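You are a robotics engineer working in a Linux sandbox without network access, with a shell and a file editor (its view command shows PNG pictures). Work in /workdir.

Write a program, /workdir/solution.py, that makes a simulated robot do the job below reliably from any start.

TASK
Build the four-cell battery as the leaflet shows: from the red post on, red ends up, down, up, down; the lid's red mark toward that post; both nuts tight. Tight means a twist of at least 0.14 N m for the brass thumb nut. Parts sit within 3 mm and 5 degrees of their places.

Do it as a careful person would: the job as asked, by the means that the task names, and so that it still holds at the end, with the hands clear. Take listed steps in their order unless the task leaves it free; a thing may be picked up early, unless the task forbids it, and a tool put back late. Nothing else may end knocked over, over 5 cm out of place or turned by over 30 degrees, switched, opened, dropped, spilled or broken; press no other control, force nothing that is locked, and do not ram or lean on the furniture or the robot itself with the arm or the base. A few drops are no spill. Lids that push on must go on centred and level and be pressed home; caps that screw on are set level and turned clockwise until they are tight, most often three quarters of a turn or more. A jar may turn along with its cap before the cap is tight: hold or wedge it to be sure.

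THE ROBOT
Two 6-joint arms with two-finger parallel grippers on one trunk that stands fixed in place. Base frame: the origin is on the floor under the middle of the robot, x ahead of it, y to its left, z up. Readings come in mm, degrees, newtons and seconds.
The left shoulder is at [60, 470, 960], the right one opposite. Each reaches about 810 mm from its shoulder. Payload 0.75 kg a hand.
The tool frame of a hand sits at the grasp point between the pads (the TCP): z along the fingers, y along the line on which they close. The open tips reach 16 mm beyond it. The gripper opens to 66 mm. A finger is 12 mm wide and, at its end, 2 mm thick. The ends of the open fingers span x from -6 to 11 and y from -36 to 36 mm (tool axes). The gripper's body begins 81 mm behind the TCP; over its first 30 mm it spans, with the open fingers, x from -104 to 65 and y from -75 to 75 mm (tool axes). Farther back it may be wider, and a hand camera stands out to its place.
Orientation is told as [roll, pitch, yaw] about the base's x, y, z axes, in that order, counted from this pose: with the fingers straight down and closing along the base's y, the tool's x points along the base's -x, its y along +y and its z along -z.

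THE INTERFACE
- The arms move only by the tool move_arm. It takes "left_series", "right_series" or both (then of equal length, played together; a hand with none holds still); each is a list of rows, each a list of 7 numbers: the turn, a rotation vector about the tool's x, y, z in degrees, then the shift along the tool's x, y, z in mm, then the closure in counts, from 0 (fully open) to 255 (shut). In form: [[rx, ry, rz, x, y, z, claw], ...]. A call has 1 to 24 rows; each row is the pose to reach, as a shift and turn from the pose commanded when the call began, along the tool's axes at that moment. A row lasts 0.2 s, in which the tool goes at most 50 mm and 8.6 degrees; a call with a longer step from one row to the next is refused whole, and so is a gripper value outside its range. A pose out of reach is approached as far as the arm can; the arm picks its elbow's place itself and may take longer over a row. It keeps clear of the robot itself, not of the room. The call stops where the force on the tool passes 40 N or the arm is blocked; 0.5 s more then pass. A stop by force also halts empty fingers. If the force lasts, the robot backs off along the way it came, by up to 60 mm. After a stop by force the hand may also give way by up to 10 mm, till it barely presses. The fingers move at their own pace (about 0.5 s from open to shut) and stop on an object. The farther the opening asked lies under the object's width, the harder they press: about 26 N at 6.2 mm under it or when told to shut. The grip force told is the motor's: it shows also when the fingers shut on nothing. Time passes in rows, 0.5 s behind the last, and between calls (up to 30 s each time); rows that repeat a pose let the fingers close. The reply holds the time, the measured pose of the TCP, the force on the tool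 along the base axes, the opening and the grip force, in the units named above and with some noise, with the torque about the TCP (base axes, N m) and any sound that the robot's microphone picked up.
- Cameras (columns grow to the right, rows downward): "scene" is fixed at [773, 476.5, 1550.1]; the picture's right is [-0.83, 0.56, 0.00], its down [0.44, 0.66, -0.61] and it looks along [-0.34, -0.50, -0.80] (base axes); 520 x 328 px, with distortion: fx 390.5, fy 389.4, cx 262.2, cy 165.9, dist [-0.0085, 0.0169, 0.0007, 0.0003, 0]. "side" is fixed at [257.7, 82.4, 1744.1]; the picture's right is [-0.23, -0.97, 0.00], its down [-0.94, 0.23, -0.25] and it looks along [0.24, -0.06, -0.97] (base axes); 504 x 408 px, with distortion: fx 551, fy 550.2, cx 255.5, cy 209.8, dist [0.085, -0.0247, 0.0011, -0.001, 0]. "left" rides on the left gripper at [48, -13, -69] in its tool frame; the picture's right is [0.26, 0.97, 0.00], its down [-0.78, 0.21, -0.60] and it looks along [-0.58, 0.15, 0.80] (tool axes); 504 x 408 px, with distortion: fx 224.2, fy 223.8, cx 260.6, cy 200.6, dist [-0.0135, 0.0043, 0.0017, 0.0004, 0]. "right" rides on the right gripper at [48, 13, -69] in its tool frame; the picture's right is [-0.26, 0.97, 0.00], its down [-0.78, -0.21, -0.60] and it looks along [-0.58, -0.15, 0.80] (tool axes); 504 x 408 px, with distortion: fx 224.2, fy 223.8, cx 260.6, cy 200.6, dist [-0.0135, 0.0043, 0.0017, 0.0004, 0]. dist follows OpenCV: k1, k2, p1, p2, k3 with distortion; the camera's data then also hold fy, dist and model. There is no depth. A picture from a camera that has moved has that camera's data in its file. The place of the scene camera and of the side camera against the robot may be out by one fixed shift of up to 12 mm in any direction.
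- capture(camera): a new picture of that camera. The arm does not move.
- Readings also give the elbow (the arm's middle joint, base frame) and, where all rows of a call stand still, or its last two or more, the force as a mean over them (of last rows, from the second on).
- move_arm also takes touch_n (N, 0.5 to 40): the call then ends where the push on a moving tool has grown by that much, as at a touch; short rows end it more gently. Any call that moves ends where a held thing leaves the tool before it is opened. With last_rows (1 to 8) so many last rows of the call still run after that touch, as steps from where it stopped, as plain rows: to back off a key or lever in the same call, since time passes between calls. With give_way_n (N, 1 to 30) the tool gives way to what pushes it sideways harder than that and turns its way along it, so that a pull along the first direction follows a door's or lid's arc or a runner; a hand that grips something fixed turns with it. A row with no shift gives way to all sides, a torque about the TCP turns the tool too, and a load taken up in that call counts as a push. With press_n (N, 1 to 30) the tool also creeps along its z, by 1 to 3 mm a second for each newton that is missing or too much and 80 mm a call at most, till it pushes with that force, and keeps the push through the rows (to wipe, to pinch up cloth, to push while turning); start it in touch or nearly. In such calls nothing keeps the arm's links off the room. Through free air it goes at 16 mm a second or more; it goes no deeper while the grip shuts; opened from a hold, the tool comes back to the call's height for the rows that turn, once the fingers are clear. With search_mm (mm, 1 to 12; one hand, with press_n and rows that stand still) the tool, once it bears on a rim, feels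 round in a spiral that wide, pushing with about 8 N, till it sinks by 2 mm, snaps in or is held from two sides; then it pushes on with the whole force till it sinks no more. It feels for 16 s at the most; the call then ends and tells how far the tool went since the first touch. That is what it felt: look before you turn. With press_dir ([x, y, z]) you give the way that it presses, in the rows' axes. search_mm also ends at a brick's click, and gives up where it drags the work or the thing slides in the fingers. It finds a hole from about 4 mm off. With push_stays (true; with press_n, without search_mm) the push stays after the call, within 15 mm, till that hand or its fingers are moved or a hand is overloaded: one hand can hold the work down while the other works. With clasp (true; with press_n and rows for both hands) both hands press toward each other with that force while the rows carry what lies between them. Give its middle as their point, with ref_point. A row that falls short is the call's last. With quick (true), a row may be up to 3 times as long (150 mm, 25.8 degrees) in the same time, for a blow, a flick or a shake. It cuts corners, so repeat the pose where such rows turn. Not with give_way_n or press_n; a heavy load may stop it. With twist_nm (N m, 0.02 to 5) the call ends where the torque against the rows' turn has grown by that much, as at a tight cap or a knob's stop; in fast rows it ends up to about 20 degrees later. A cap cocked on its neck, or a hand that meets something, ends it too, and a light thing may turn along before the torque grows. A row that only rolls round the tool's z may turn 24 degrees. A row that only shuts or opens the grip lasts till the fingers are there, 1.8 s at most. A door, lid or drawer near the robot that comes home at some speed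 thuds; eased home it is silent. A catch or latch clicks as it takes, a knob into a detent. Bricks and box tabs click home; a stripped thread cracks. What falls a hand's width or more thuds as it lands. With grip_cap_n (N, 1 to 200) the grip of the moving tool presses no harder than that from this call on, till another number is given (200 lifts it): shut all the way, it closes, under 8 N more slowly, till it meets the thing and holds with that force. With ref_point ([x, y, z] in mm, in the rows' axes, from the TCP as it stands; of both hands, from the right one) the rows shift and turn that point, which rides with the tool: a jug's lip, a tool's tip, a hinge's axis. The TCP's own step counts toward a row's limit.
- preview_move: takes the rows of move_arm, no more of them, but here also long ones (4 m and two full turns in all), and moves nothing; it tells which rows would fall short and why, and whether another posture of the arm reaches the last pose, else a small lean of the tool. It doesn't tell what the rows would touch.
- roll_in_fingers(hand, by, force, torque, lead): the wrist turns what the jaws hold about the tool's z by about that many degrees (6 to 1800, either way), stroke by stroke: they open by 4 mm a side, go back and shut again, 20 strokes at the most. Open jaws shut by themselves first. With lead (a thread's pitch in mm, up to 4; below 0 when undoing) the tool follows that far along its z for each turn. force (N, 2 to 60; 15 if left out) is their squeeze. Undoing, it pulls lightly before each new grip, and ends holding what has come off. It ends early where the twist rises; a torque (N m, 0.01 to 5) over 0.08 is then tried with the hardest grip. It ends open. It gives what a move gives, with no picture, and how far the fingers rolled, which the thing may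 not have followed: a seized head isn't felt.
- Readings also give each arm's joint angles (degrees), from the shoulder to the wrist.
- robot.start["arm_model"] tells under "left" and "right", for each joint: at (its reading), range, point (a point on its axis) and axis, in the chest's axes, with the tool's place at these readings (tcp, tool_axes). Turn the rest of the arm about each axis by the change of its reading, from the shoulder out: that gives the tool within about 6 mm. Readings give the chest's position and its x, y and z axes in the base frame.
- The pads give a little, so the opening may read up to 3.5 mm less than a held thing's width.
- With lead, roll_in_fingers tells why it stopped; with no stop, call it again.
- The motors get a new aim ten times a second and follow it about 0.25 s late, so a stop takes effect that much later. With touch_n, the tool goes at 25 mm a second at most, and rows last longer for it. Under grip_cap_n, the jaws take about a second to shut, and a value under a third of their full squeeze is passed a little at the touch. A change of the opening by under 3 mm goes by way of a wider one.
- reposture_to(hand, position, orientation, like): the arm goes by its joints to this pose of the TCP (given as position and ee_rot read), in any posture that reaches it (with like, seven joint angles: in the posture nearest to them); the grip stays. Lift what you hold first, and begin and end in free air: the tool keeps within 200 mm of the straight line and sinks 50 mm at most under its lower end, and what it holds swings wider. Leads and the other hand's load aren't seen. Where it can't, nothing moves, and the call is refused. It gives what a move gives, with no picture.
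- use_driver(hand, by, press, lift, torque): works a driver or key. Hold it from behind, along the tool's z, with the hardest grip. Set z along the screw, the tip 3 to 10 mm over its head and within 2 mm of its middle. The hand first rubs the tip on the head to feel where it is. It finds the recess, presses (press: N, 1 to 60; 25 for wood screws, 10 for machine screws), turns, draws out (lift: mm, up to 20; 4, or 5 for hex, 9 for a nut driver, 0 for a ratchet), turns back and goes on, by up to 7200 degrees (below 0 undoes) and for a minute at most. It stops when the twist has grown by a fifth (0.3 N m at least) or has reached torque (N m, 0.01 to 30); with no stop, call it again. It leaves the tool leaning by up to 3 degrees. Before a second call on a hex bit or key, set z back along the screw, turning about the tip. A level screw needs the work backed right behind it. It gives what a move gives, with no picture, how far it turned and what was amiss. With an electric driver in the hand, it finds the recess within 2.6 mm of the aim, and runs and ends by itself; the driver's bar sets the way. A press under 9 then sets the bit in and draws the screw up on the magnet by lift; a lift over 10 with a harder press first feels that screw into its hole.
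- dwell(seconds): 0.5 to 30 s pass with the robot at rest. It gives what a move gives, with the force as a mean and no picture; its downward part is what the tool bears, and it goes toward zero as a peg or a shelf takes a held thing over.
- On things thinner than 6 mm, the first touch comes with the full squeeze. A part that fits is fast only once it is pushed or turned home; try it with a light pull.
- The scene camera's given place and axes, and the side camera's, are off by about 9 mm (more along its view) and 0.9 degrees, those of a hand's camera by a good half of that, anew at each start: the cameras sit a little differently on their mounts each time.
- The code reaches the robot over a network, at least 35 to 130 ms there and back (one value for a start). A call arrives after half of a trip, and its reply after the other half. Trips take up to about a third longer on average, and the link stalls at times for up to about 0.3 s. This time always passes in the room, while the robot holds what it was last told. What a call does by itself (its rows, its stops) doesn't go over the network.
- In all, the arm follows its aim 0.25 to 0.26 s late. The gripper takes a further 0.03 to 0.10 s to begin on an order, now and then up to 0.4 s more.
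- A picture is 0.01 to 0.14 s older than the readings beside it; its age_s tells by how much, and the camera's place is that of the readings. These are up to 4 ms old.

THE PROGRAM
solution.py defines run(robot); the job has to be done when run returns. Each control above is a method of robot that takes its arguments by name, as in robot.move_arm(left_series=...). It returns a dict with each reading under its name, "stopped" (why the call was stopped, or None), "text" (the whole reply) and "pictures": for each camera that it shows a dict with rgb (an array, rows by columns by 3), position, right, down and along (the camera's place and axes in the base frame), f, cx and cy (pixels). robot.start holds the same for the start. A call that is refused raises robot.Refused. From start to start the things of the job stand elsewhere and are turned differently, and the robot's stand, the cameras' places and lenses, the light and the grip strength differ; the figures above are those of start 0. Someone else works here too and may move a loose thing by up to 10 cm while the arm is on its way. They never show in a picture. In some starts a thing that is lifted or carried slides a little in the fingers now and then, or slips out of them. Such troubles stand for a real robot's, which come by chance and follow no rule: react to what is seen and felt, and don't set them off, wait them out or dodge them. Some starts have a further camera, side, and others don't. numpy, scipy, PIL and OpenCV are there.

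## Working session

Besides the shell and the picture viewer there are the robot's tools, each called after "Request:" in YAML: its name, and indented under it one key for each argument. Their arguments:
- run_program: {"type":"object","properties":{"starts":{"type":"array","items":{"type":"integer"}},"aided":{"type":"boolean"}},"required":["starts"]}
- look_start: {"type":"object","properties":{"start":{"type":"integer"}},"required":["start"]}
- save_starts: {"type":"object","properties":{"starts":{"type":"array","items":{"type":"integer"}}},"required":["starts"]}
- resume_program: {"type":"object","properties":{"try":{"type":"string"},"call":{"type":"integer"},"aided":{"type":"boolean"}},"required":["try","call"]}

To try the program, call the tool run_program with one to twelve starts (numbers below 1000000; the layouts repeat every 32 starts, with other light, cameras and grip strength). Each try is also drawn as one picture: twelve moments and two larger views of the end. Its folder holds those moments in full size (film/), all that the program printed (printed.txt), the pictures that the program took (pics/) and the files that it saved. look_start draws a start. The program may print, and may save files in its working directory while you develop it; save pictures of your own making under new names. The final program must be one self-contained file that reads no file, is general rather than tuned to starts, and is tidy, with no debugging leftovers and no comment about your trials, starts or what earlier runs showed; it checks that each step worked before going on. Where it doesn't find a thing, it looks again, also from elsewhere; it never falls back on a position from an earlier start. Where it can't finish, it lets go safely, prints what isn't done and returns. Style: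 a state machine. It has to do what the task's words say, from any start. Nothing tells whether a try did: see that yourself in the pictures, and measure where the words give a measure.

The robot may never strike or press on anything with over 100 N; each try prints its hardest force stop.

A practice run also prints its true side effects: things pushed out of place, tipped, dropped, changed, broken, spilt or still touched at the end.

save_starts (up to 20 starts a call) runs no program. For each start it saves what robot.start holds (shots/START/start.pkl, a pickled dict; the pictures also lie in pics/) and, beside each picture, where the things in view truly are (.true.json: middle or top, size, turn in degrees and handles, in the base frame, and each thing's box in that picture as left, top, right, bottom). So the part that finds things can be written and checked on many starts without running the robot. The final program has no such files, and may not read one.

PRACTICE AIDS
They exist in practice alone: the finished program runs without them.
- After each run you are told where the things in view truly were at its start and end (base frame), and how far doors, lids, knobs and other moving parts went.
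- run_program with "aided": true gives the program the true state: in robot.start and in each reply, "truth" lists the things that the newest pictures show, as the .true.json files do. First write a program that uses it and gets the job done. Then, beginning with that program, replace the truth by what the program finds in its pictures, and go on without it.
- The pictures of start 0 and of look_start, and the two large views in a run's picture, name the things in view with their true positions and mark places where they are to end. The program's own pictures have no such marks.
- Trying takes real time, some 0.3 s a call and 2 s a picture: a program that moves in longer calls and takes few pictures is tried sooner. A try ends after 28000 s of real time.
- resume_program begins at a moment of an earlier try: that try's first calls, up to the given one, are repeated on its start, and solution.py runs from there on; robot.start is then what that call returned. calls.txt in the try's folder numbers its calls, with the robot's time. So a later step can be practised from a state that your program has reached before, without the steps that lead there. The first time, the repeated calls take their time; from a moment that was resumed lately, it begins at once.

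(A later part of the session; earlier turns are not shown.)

```bash
cd /workdir; cat dev/y0.py dev/recorder.py dev/build.py dev/p2.py dev/replay.py dev/ed.py
```

```text
def corners(x,y,z=0): return np.array([(a,b,z) for a in np.linspace(*x,3) for b in np.linspace(*y,5)])
def setup(robot):
    W=Workplace(robot);H,W.parts=truth_parts(robot.start);W.calibration.state[:3]=H+[3,-3,2]
    for a in W.arms: W.park(a)
    for a in W.arms:
        s=1 if a.side=='left' else -1
        W.watch(a,corners((-100,60),(0,s*280)),260,65);W.learn_mount(a,W.look(a))
        a.open_to(30);W.learn_mount(a,W.look(a))
        W.watch(a,corners((-22,22),(-78,78)),170,50);W.learn_mount(a,W.look(a))
        W.park(a)
    W.done=[]
    return W
def fetch(W,seat):
    kind=seat.kind
    part=min([p for p in W.parts if p.kind is kind and p not in W.done],key=lambda p:norm(p.place-seat.T[:3,3]))
    O=W.bodies(part,*W.arms)
    C=Course(W.arms,Site(kind,seat.T,O,LEAVE_GAP,seat.catches[0]+12,1.),O);arm,tool=C.start(Site(kind,part.T,O,TAKE_GAP,25,.3))
    print('==',seat.name,arm.side,lean(tool),'call',len(W.robot.log));W.park(W.other(arm))
    pick(W,arm,part,tool)
    for k in range(3):
        c,nx=C.onward(part.arm,part.grip,2)
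        if not nx: break
        print(' HANDOVER',end='');hand_over(W,part,*nx)
    return part,C.leave
def checkpoint(W,name):
    import copy
    d=dict(state=W.calibration.state,cov=W.calibration.covariance,holder=W.holder.T,arms=[(a.trim,a.trim_covariance,a.claw,a.aim) for a in W.arms],
      parts=[(p.kind.name,p.lying,p.arm and p.arm.side,p.grip,p in W.done) for p in W.parts],call=len(W.robot.log)-1,pics={k:{a:b for a,b in p.items() if a!='rgb'} for k,p in W.robot.start['pictures'].items()})
    _pickle.dump(d,open(f'cp_{name}.pkl','wb'));print('checkpoint',name,d['call'])
def restore(robot,d):
    robot.start['pictures']={k:dict(p,rgb=np.zeros((408,504,3),np.uint8)) for k,p in d['pics'].items()}
    W=Workplace(robot);W.calibration.state,W.calibration.covariance,W.holder.T=d['state'],d['cov'],d['holder'];W.done=[]
    for a,x in zip(W.arms,d['arms']): a.trim,a.trim_covariance,a.claw,a.aim=x
    for n,T,side,grip,done in d['parts']:
        p=Part({k.name:k for k in(CELL,SPACER,LID,NUT)}[n],T);p.arm=side and W.arms[SIDES.index(side)];p.grip=grip;W.parts.append(p)
        if done: W.done.append(p)
        if done and p.kind is not NUT: W.seated[min(SEATS,key=lambda s:norm(s.T[:3,3]-p.place))]=p
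    return W
TRACE=[]
def f1(v): return '['+' '.join(f'{x:.1f}' for x in v)+']'
def spy():
    g=globals();f0=Arm.follow;l0=lower
    def follow(self,path,free=True,push=0.,**o):
        f0(self,path,free,push,**o)
        if TRACE:
            part,goal=TRACE;d=difference(goal,part.T);want=self.tool(path[-1])@inv(part.grip)
            print(' ','RUB' if np.any(push) else f'{want[2,3]-goal[2,3]:.1f}',f1(d[:3]),end='')
    def refit(self,part,view,cov,least=.35):
        T=part.T;fit=view.fit([part.body],self.bodies(part),part.place,cov);ok=fit.share>least
        if ok: part.T=fit.move@T
        d=difference(T,part.T);print(f' f{len(self.robot.log)-1}:{fit.share:.2f}/{fit.count}',f'{norm(d[:3]):.1f}mm{norm(d[3:]):.1f}d',end='');return fit if ok else None
    def lower_(part,goal,end):
        TRACE[:]=[part,goal];print('\n  LOWER',f1(difference(goal,part.T)),lean(part.arm.T),part.arm.side,end='')
        try: return l0(part,goal,end)
        finally: TRACE[:]=[];print()
    Arm.follow=follow;Workplace.refit=refit;g['lower']=lower_
def place(W,seat):
    part,leave=fetch(W,seat);arm=part.arm
    eyes=insert(W,part,seat,leave);let_go(arm,part,LEAVE_GAP);part.T=part.like(W.holder.T@raised(seat.T,seat.rest))
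    W.measure(part,eyes);W.done.append(part);W.seated.update({seat:part} if seat.kind is not NUT else {});print('  SEATED',f1(difference(part.like(W.holder.T@seat.T),part.T)),'holder',f1(difference(np.eye(4),W.holder.T)[[0,1,5]]))
    return part
import pickle as _pickle, time as _time
np.set_printoptions(precision=2,suppress=True,linewidth=170)
class Recorder:
    def __init__(s,robot):
        s.robot=robot;s.start=robot.start;s.Refused=robot.Refused;s.log=[('start',{},s.strip(robot.start))]
    def strip(s,r):
        r=dict(r);r.pop('text',None)
        if r.get('pictures'): r['pictures']={k:{a:b for a,b in p.items() if a!='rgb'} for k,p in r['pictures'].items()}
        return r
    def __getattr__(s,name):
        def call(**kw):
            r=getattr(s.robot,name)(**kw);s.log.append((name,kw,s.strip(r)));return r
        return call
    def save(s): _pickle.dump(s.log,open('log.pkl','wb'))
def truth_parts(start):
    T=start['truth'];H=np.array([t for t in T if t['name']=='cell holder'][0]['centre']);H[2]=758.8
    P=[]
    for t in T:
        c=np.array(t['centre'])-H
        if t['name']=='teal cell': P.append(Part(CELL,pose(c,about(0,90))))
        if t['name']=='white spacer': P.append(Part(SPACER,pose(c,about(2,t['yaw']+90)@about(1,-t['tilt']))))
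        if t['name']=='grey contact lid': P.append(Part(LID,pose((c[0],c[1],0),about(2,t['yaw']+90))))
        if t['name']=='brass thumb nut': P.append(Part(NUT,pose(c+2*Z)))
    return H,P
def lean(T): return f'{angle(-T[:3,2],Z):.0f}@{heading(-T[:3,2]):.0f}'
def run(robot):
    import traceback
    import sys
    R=Recorder(robot);t=_time.process_time();out=sys.stdout;sys.stdout=open('out.txt','w',buffering=1)
    try: main(R)
    except Exception: print(traceback.format_exc()[-900:]);print(traceback.format_exc()[-200:],file=out)
    finally: sys.stdout=out;R.save();print('calls',len(R.log)-1,'cpu',round(_time.process_time()-t))
import sys,glob
s=''.join(open(f).read() for f in sorted(glob.glob('/workdir/src/*.py'))).rstrip()+'\n'
if len(sys.argv)>1:
    s+='\n\n'+open('/workdir/dev/recorder.py').read()+''.join(open(f).read() for f in sys.argv[1:])
open('/workdir/solution.py','w').write(s)
from layouts import *
only=os.environ.get('K')
for s in map(int,sys.argv[1:]):
    H,P=layout(s);W=Workplace(Fake(s));W.calibration.state[:3]=H;W.parts=[Part(k,T) for k,T in P];done=[];print('start',s,H[:2],end=' ')
    for seat in SEATS:
        t=time.time();kind=seat.kind
        part=min([p for p in W.parts if p.kind is kind and p not in done],key=lambda p:norm(p.place-seat.T[:3,3]));out=''
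        for rg in range(0 if only and kind.name[0] not in only else 3):
            O=W.bodies(part,*W.arms)
            C=Course(W.arms,Site(kind,seat.T,O,LEAVE_GAP,seat.catches[0]+12,1.),O);r=C.start(Site(kind,part.T,O,TAKE_GAP,25,.3))
            if not r: out+='NONE';break
            arm,tool=r;grip=inv(part.T)@tool;out+=arm.side[0]+f'{angle(-tool[:3,2],Z):.0f}q{arm.joints(tool)[2]:.0f}'
            for k in range(5):
                c,nx=C.onward(arm,grip,2)
                if not nx: break
                arm=W.other(arm);grip=nx[1];out+='>'+arm.side[0]
            if c<np.inf: T=C.leave.best(arm,grip)[1];out+=f' {c:.1f} {angle(-T[:3,2],Z):.0f}q{arm.joints(T)[2]:.0f}';break
            c,T=C.resting(arm,grip)
            if T is None: out+=' NOREST';break
            part.T=T@inv(grip);out+=f' rest{c:.0f}{part.place[:2].round()} '
        if out: print(f'| {kind.name[0]} {out} {time.time()-t:.0f}s',end=' ',flush=True)
        part.T=seat.T;done.append(part)
        if kind is NUT and out:
            try: S=Stroke(W.arms,part.place,W.bodies(part,*W.arms));print(f'S{S.arm.side[0]}{S.high-S.low}',end=' ')
            except Trouble: print('NOSTROKE',end=' ')
    print()
from lib import *
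class End(BaseException): pass
class Replay:
    class Refused(Exception): pass
    def __init__(s,run,strict=False):
        s.dir=sorted(glob.glob(f'/workdir/runs/{run}*'))[0];s.log=pickle.load(open(s.dir+'/log.pkl','rb'));s.n=0;s.strict=strict
        s.files={c:sorted(glob.glob(f'{s.dir}/pics/*_{c}.png')) for c in('left','right','scene','side')};s.used={c:0 for c in s.files}
        s.start=s.fill(s.log[0][2])
    def fill(s,r):
        for c,p in (r.get('pictures') or {}).items():
            s.file=s.files[c][s.used[c]];p['rgb']=cv2.imread(s.file)[...,::-1].copy();s.used[c]+=1
        return r
    def __getattr__(s,name):
        def call(**kw):
            s.n+=1
            if s.n>=len(s.log) or s.log[s.n][0]!=name: print('replay ends at',s.n,name);raise End()
            return s.fill(s.log[s.n][2])
        return call
def sub(f,a,b,n=1):
    f='/workdir/src/'+f if '/' not in f else f
    s=open(f).read();assert s.count(a)>=1,(f,a);open(f,'w').write(s.replace(a,b) if n==0 else s.replace(a,b,n))
def between(f,a,b,new):
    f='/workdir/src/'+f if '/' not in f else f
    s=open(f).read();i=s.index(a);j=s.index(b,i) if b else len(s);open(f,'w').write(s[:i]+new+s[j:])
```

```bash
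cd /workdir; cat dev/mkcp.py dev/cp.py dev/lib.py dev/layouts.py dev/see.py dev/dump.py dev/mont.py; ls runs | tail -20; ls runs/030_start0
```

```text
"""mkcp.py RUN 'scripts' : replay to the end (or call n) and make dev/_cp2.py"""
from replay import *
import builtins,base64;pr=builtins.print
for f in ['recorder']+sys.argv[2].split(): exec(open(f'dev/{f}.py').read())
cp=checkpoint;checkpoint=lambda *a:None
i0=Workplace.__init__
def init(s,r):
    global WW;WW=s;i0(s,r)
Workplace.__init__=init
R=Replay(sys.argv[1]);print=lambda *a,**k:None
if len(sys.argv)>3: R.log=R.log[:int(sys.argv[3])+1]
try: main(R)
except (End,Trouble): pass
os.chdir('/tmp');cp(WW,'x');pr('calls',len(R.log)-1)
open('/workdir/dev/_cp2.py','w').write(f"import base64\nCP=_pickle.loads(base64.b64decode({base64.b64encode(open('cp_x.pkl','rb').read())!r}))\n")
import sys,base64,glob
f=glob.glob(f'/workdir/runs/{sys.argv[1]}/cp_{sys.argv[2]}.pkl')[0]
import pickle;print('call',pickle.load(open(f,'rb'))['call'])
open('/workdir/dev/_cp.py','w').write(f"import base64\nCP=_pickle.loads(base64.b64decode({base64.b64encode(open(f,'rb').read())!r}))\n")
import sys,glob,pickle,json,time,os
sys.path.insert(0,'/workdir/dev')
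from mont import mont
for f in sorted(glob.glob('/workdir/src/*.py')):
    exec(compile(open(f).read(),f,'exec'))
np.set_printoptions(precision=2,suppress=True,linewidth=170)
def overlay(view,edges=None,s=2,gamma=.7,crop=None,reach=2.0):
    im=cv2.resize((255*(view.rgb/255)**gamma).astype(np.uint8)[...,::-1],None,fx=s,fy=s,interpolation=cv2.INTER_CUBIC)
    for e in (edges if isinstance(edges,list) else [edges]):
      if e is not None and len(e):
        o,q=view.match(e,reach)
        for (u,v),oo,qq in zip(e.uv,o,q):
            cv2.circle(im,(int((u+.5)*s*16-8),int((v+.5)*s*16-8)),12 if s>1.2 else 7,(0,255,0) if abs(oo)<1 and qq>.2 else (255,0,255),-1,cv2.LINE_AA,4)
    if crop is not None:
        c,w,h=crop;x0=int(np.clip(c[0]-w/2,0,view.size[0]-w));y0=int(np.clip(c[1]-h/2,0,view.size[1]-h))
        im=im[int(y0*s):int((y0+h)*s),int(x0*s):int((x0+w)*s)]
    return im
def render(view,bodies):
    u,v=np.meshgrid(np.arange(view.size[0]),np.arange(view.size[1]))
    d,c,o=view.trace(bodies,np.c_[u.ravel(),v.ravel()].astype(float))
    return c.reshape(view.size[1],view.size[0],3).astype(np.uint8)[...,::-1].copy()
def oldpics(run):
    return [e for e in pickle.load(open(f'/workdir/runs/{run}/log.pkl','rb')) if e['kind']=='pic']
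def rpy(r): return Rotation.from_euler('xyz',r,degrees=True).as_matrix()@DOWN
def loadpic(f):
    p=json.load(open(f[:-4]+'.json'));p['rgb']=cv2.imread(f)[...,::-1].copy();return p
def runpics(run,cam):
    return [loadpic(f) for f in sorted(glob.glob(f'/workdir/runs/{run}/pics/*_{cam}.png'))]
from lib import *
def things(s):
    seen={}
    for f in glob.glob(f'/workdir/shots/{s%32}/pics/*.true.json'):
        for t in json.load(open(f))['things']: seen[(t['name'],tuple(t['centre']))]=t
    return [seen[k] for k in sorted(seen)]
def layout(s):
    T=things(s);H=np.array([t for t in T if t['name']=='cell holder'][0]['centre']);H[2]=758.8
    P=[]
    for t in T:
        c=np.array(t['centre'])-H
        if t['name']=='teal cell': P.append((CELL,pose(c,about(0,90))))
        if t['name']=='white spacer': P.append((SPACER,pose(c,about(2,t['yaw']+90)@about(1,-t['tilt']))))
        if t['name']=='grey contact lid': P.append((LID,pose((c[0],c[1],0),about(2,t['yaw']+90))))
        if t['name']=='brass thumb nut':
            R=about(1,-t['tilt']) if t['tilt']<80 else about(2,t['yaw'])@about(1,-t['tilt'])
            P.append((NUT,pose(c+2*R[:,2],R)))
    return H,P
class Fake:
    def __init__(s,k): s.start=pickle.load(open(f'/workdir/shots/{k}/start.pkl','rb'))
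def arms(s,H):
    cal=Calibration();cal.state[:3]=H;return cal,[Arm(Fake(s),h,cal) for h in SIDES]
def lean(T): return f'{angle(-T[:3,2],Z):.0f}@{heading(-T[:3,2]):.0f}'
"""see.py RUN 'scripts' n1 n2 ...: replay a run and draw the part fits at these calls"""
from replay import *
import builtins;pr=builtins.print
for f in ['recorder']+sys.argv[2].split(): exec(open(f'dev/{f}.py').read())
spy=lambda:None;checkpoint=lambda *a:None
want=list(map(int,sys.argv[3:]));old=Workplace.refit;ims=[];labels=[];S=int(os.environ.get('S',2))
def refit(self,part,view,cov,*a,**k):
    b0=part.body;f=view.fit([b0],self.bodies(part),part.place,cov);r=old(self,part,view,cov,*a,**k)
    if R.n in want:
        b=b0.at(f.move@b0.T);O=self.bodies(part);M=[self.holder,BOARD]
        ims.append(overlay(view,[view.edges([b],O),view.edges(M,self.bodies(*M))],s=S,crop=(view.project(b.place),600//S,440//S)));labels.append(f'{R.n} {f.share:.2f}')
    return r
Workplace.refit=refit
R=Replay(sys.argv[1]);R.log=R.log[:max(want)+1];print=lambda *a,**k:None
try: main(R)
except (End,Trouble): pass
mont(ims,'pics/a.png',min(2,len(ims)),1,labels)
from lib import *
L=pickle.load(open(sorted(glob.glob(f'runs/{sys.argv[1]}*'))[0]+'/log.pkl','rb'))
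for n in range(int(sys.argv[2]),min(len(L),int(sys.argv[3]))):
    name,kw,r=L[n]
    if name!='move_arm': print(n,name,kw);continue
    h='left' if 'left_series' in kw else 'right';rows=np.array(kw[h+'_series'])
    print(n,h[0],len(rows),'t',r['time'],'last',rows[-1].round(1).tolist(),'P',r[h+'_position'],'F',r[h+'_force'],'op',r[h+'_opening'],r[h+'_gripper_force'],r['stopped'] or '')
import cv2,sys,numpy as np
def mont(files,out,cols=3,scale=1.0,labels=None):
    ims=[cv2.imread(f) if isinstance(f,str) else f for f in files]
    ims=[cv2.resize(i,None,fx=scale,fy=scale,interpolation=cv2.INTER_CUBIC) for i in ims]
    h=max(i.shape[0] for i in ims);w=max(i.shape[1] for i in ims)
    rows=(len(ims)+cols-1)//cols
    M=np.zeros((rows*h,cols*w,3),np.uint8)
    for k,i in enumerate(ims):
        r,c=divmod(k,cols)
        M[r*h:r*h+i.shape[0],c*w:c*w+i.shape[1]]=i
        l=labels[k] if labels else (files[k][-24:] if isinstance(files[k],str) else str(k))
        cv2.putText(M,l,(c*w+3,r*h+14),0,0.45,(0,255,255),1)
    cv2.imwrite(out,M)
if __name__=='__main__':
    mont(sys.argv[4:],sys.argv[1],int(sys.argv[2]),float(sys.argv[3]))
025_start9
026_start9
027_start1
027_start19
027_start24
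027_start6
028_start1
029_start1
030_start0
030_start11
030_start12
030_start16
030_start18
030_start20
030_start21
030_start22
030_start28
030_start3
030_start31
030_start8
calls.txt
film
film.png
log.pkl
out.txt
pics
printed.txt
solution.py
views.pkl
```

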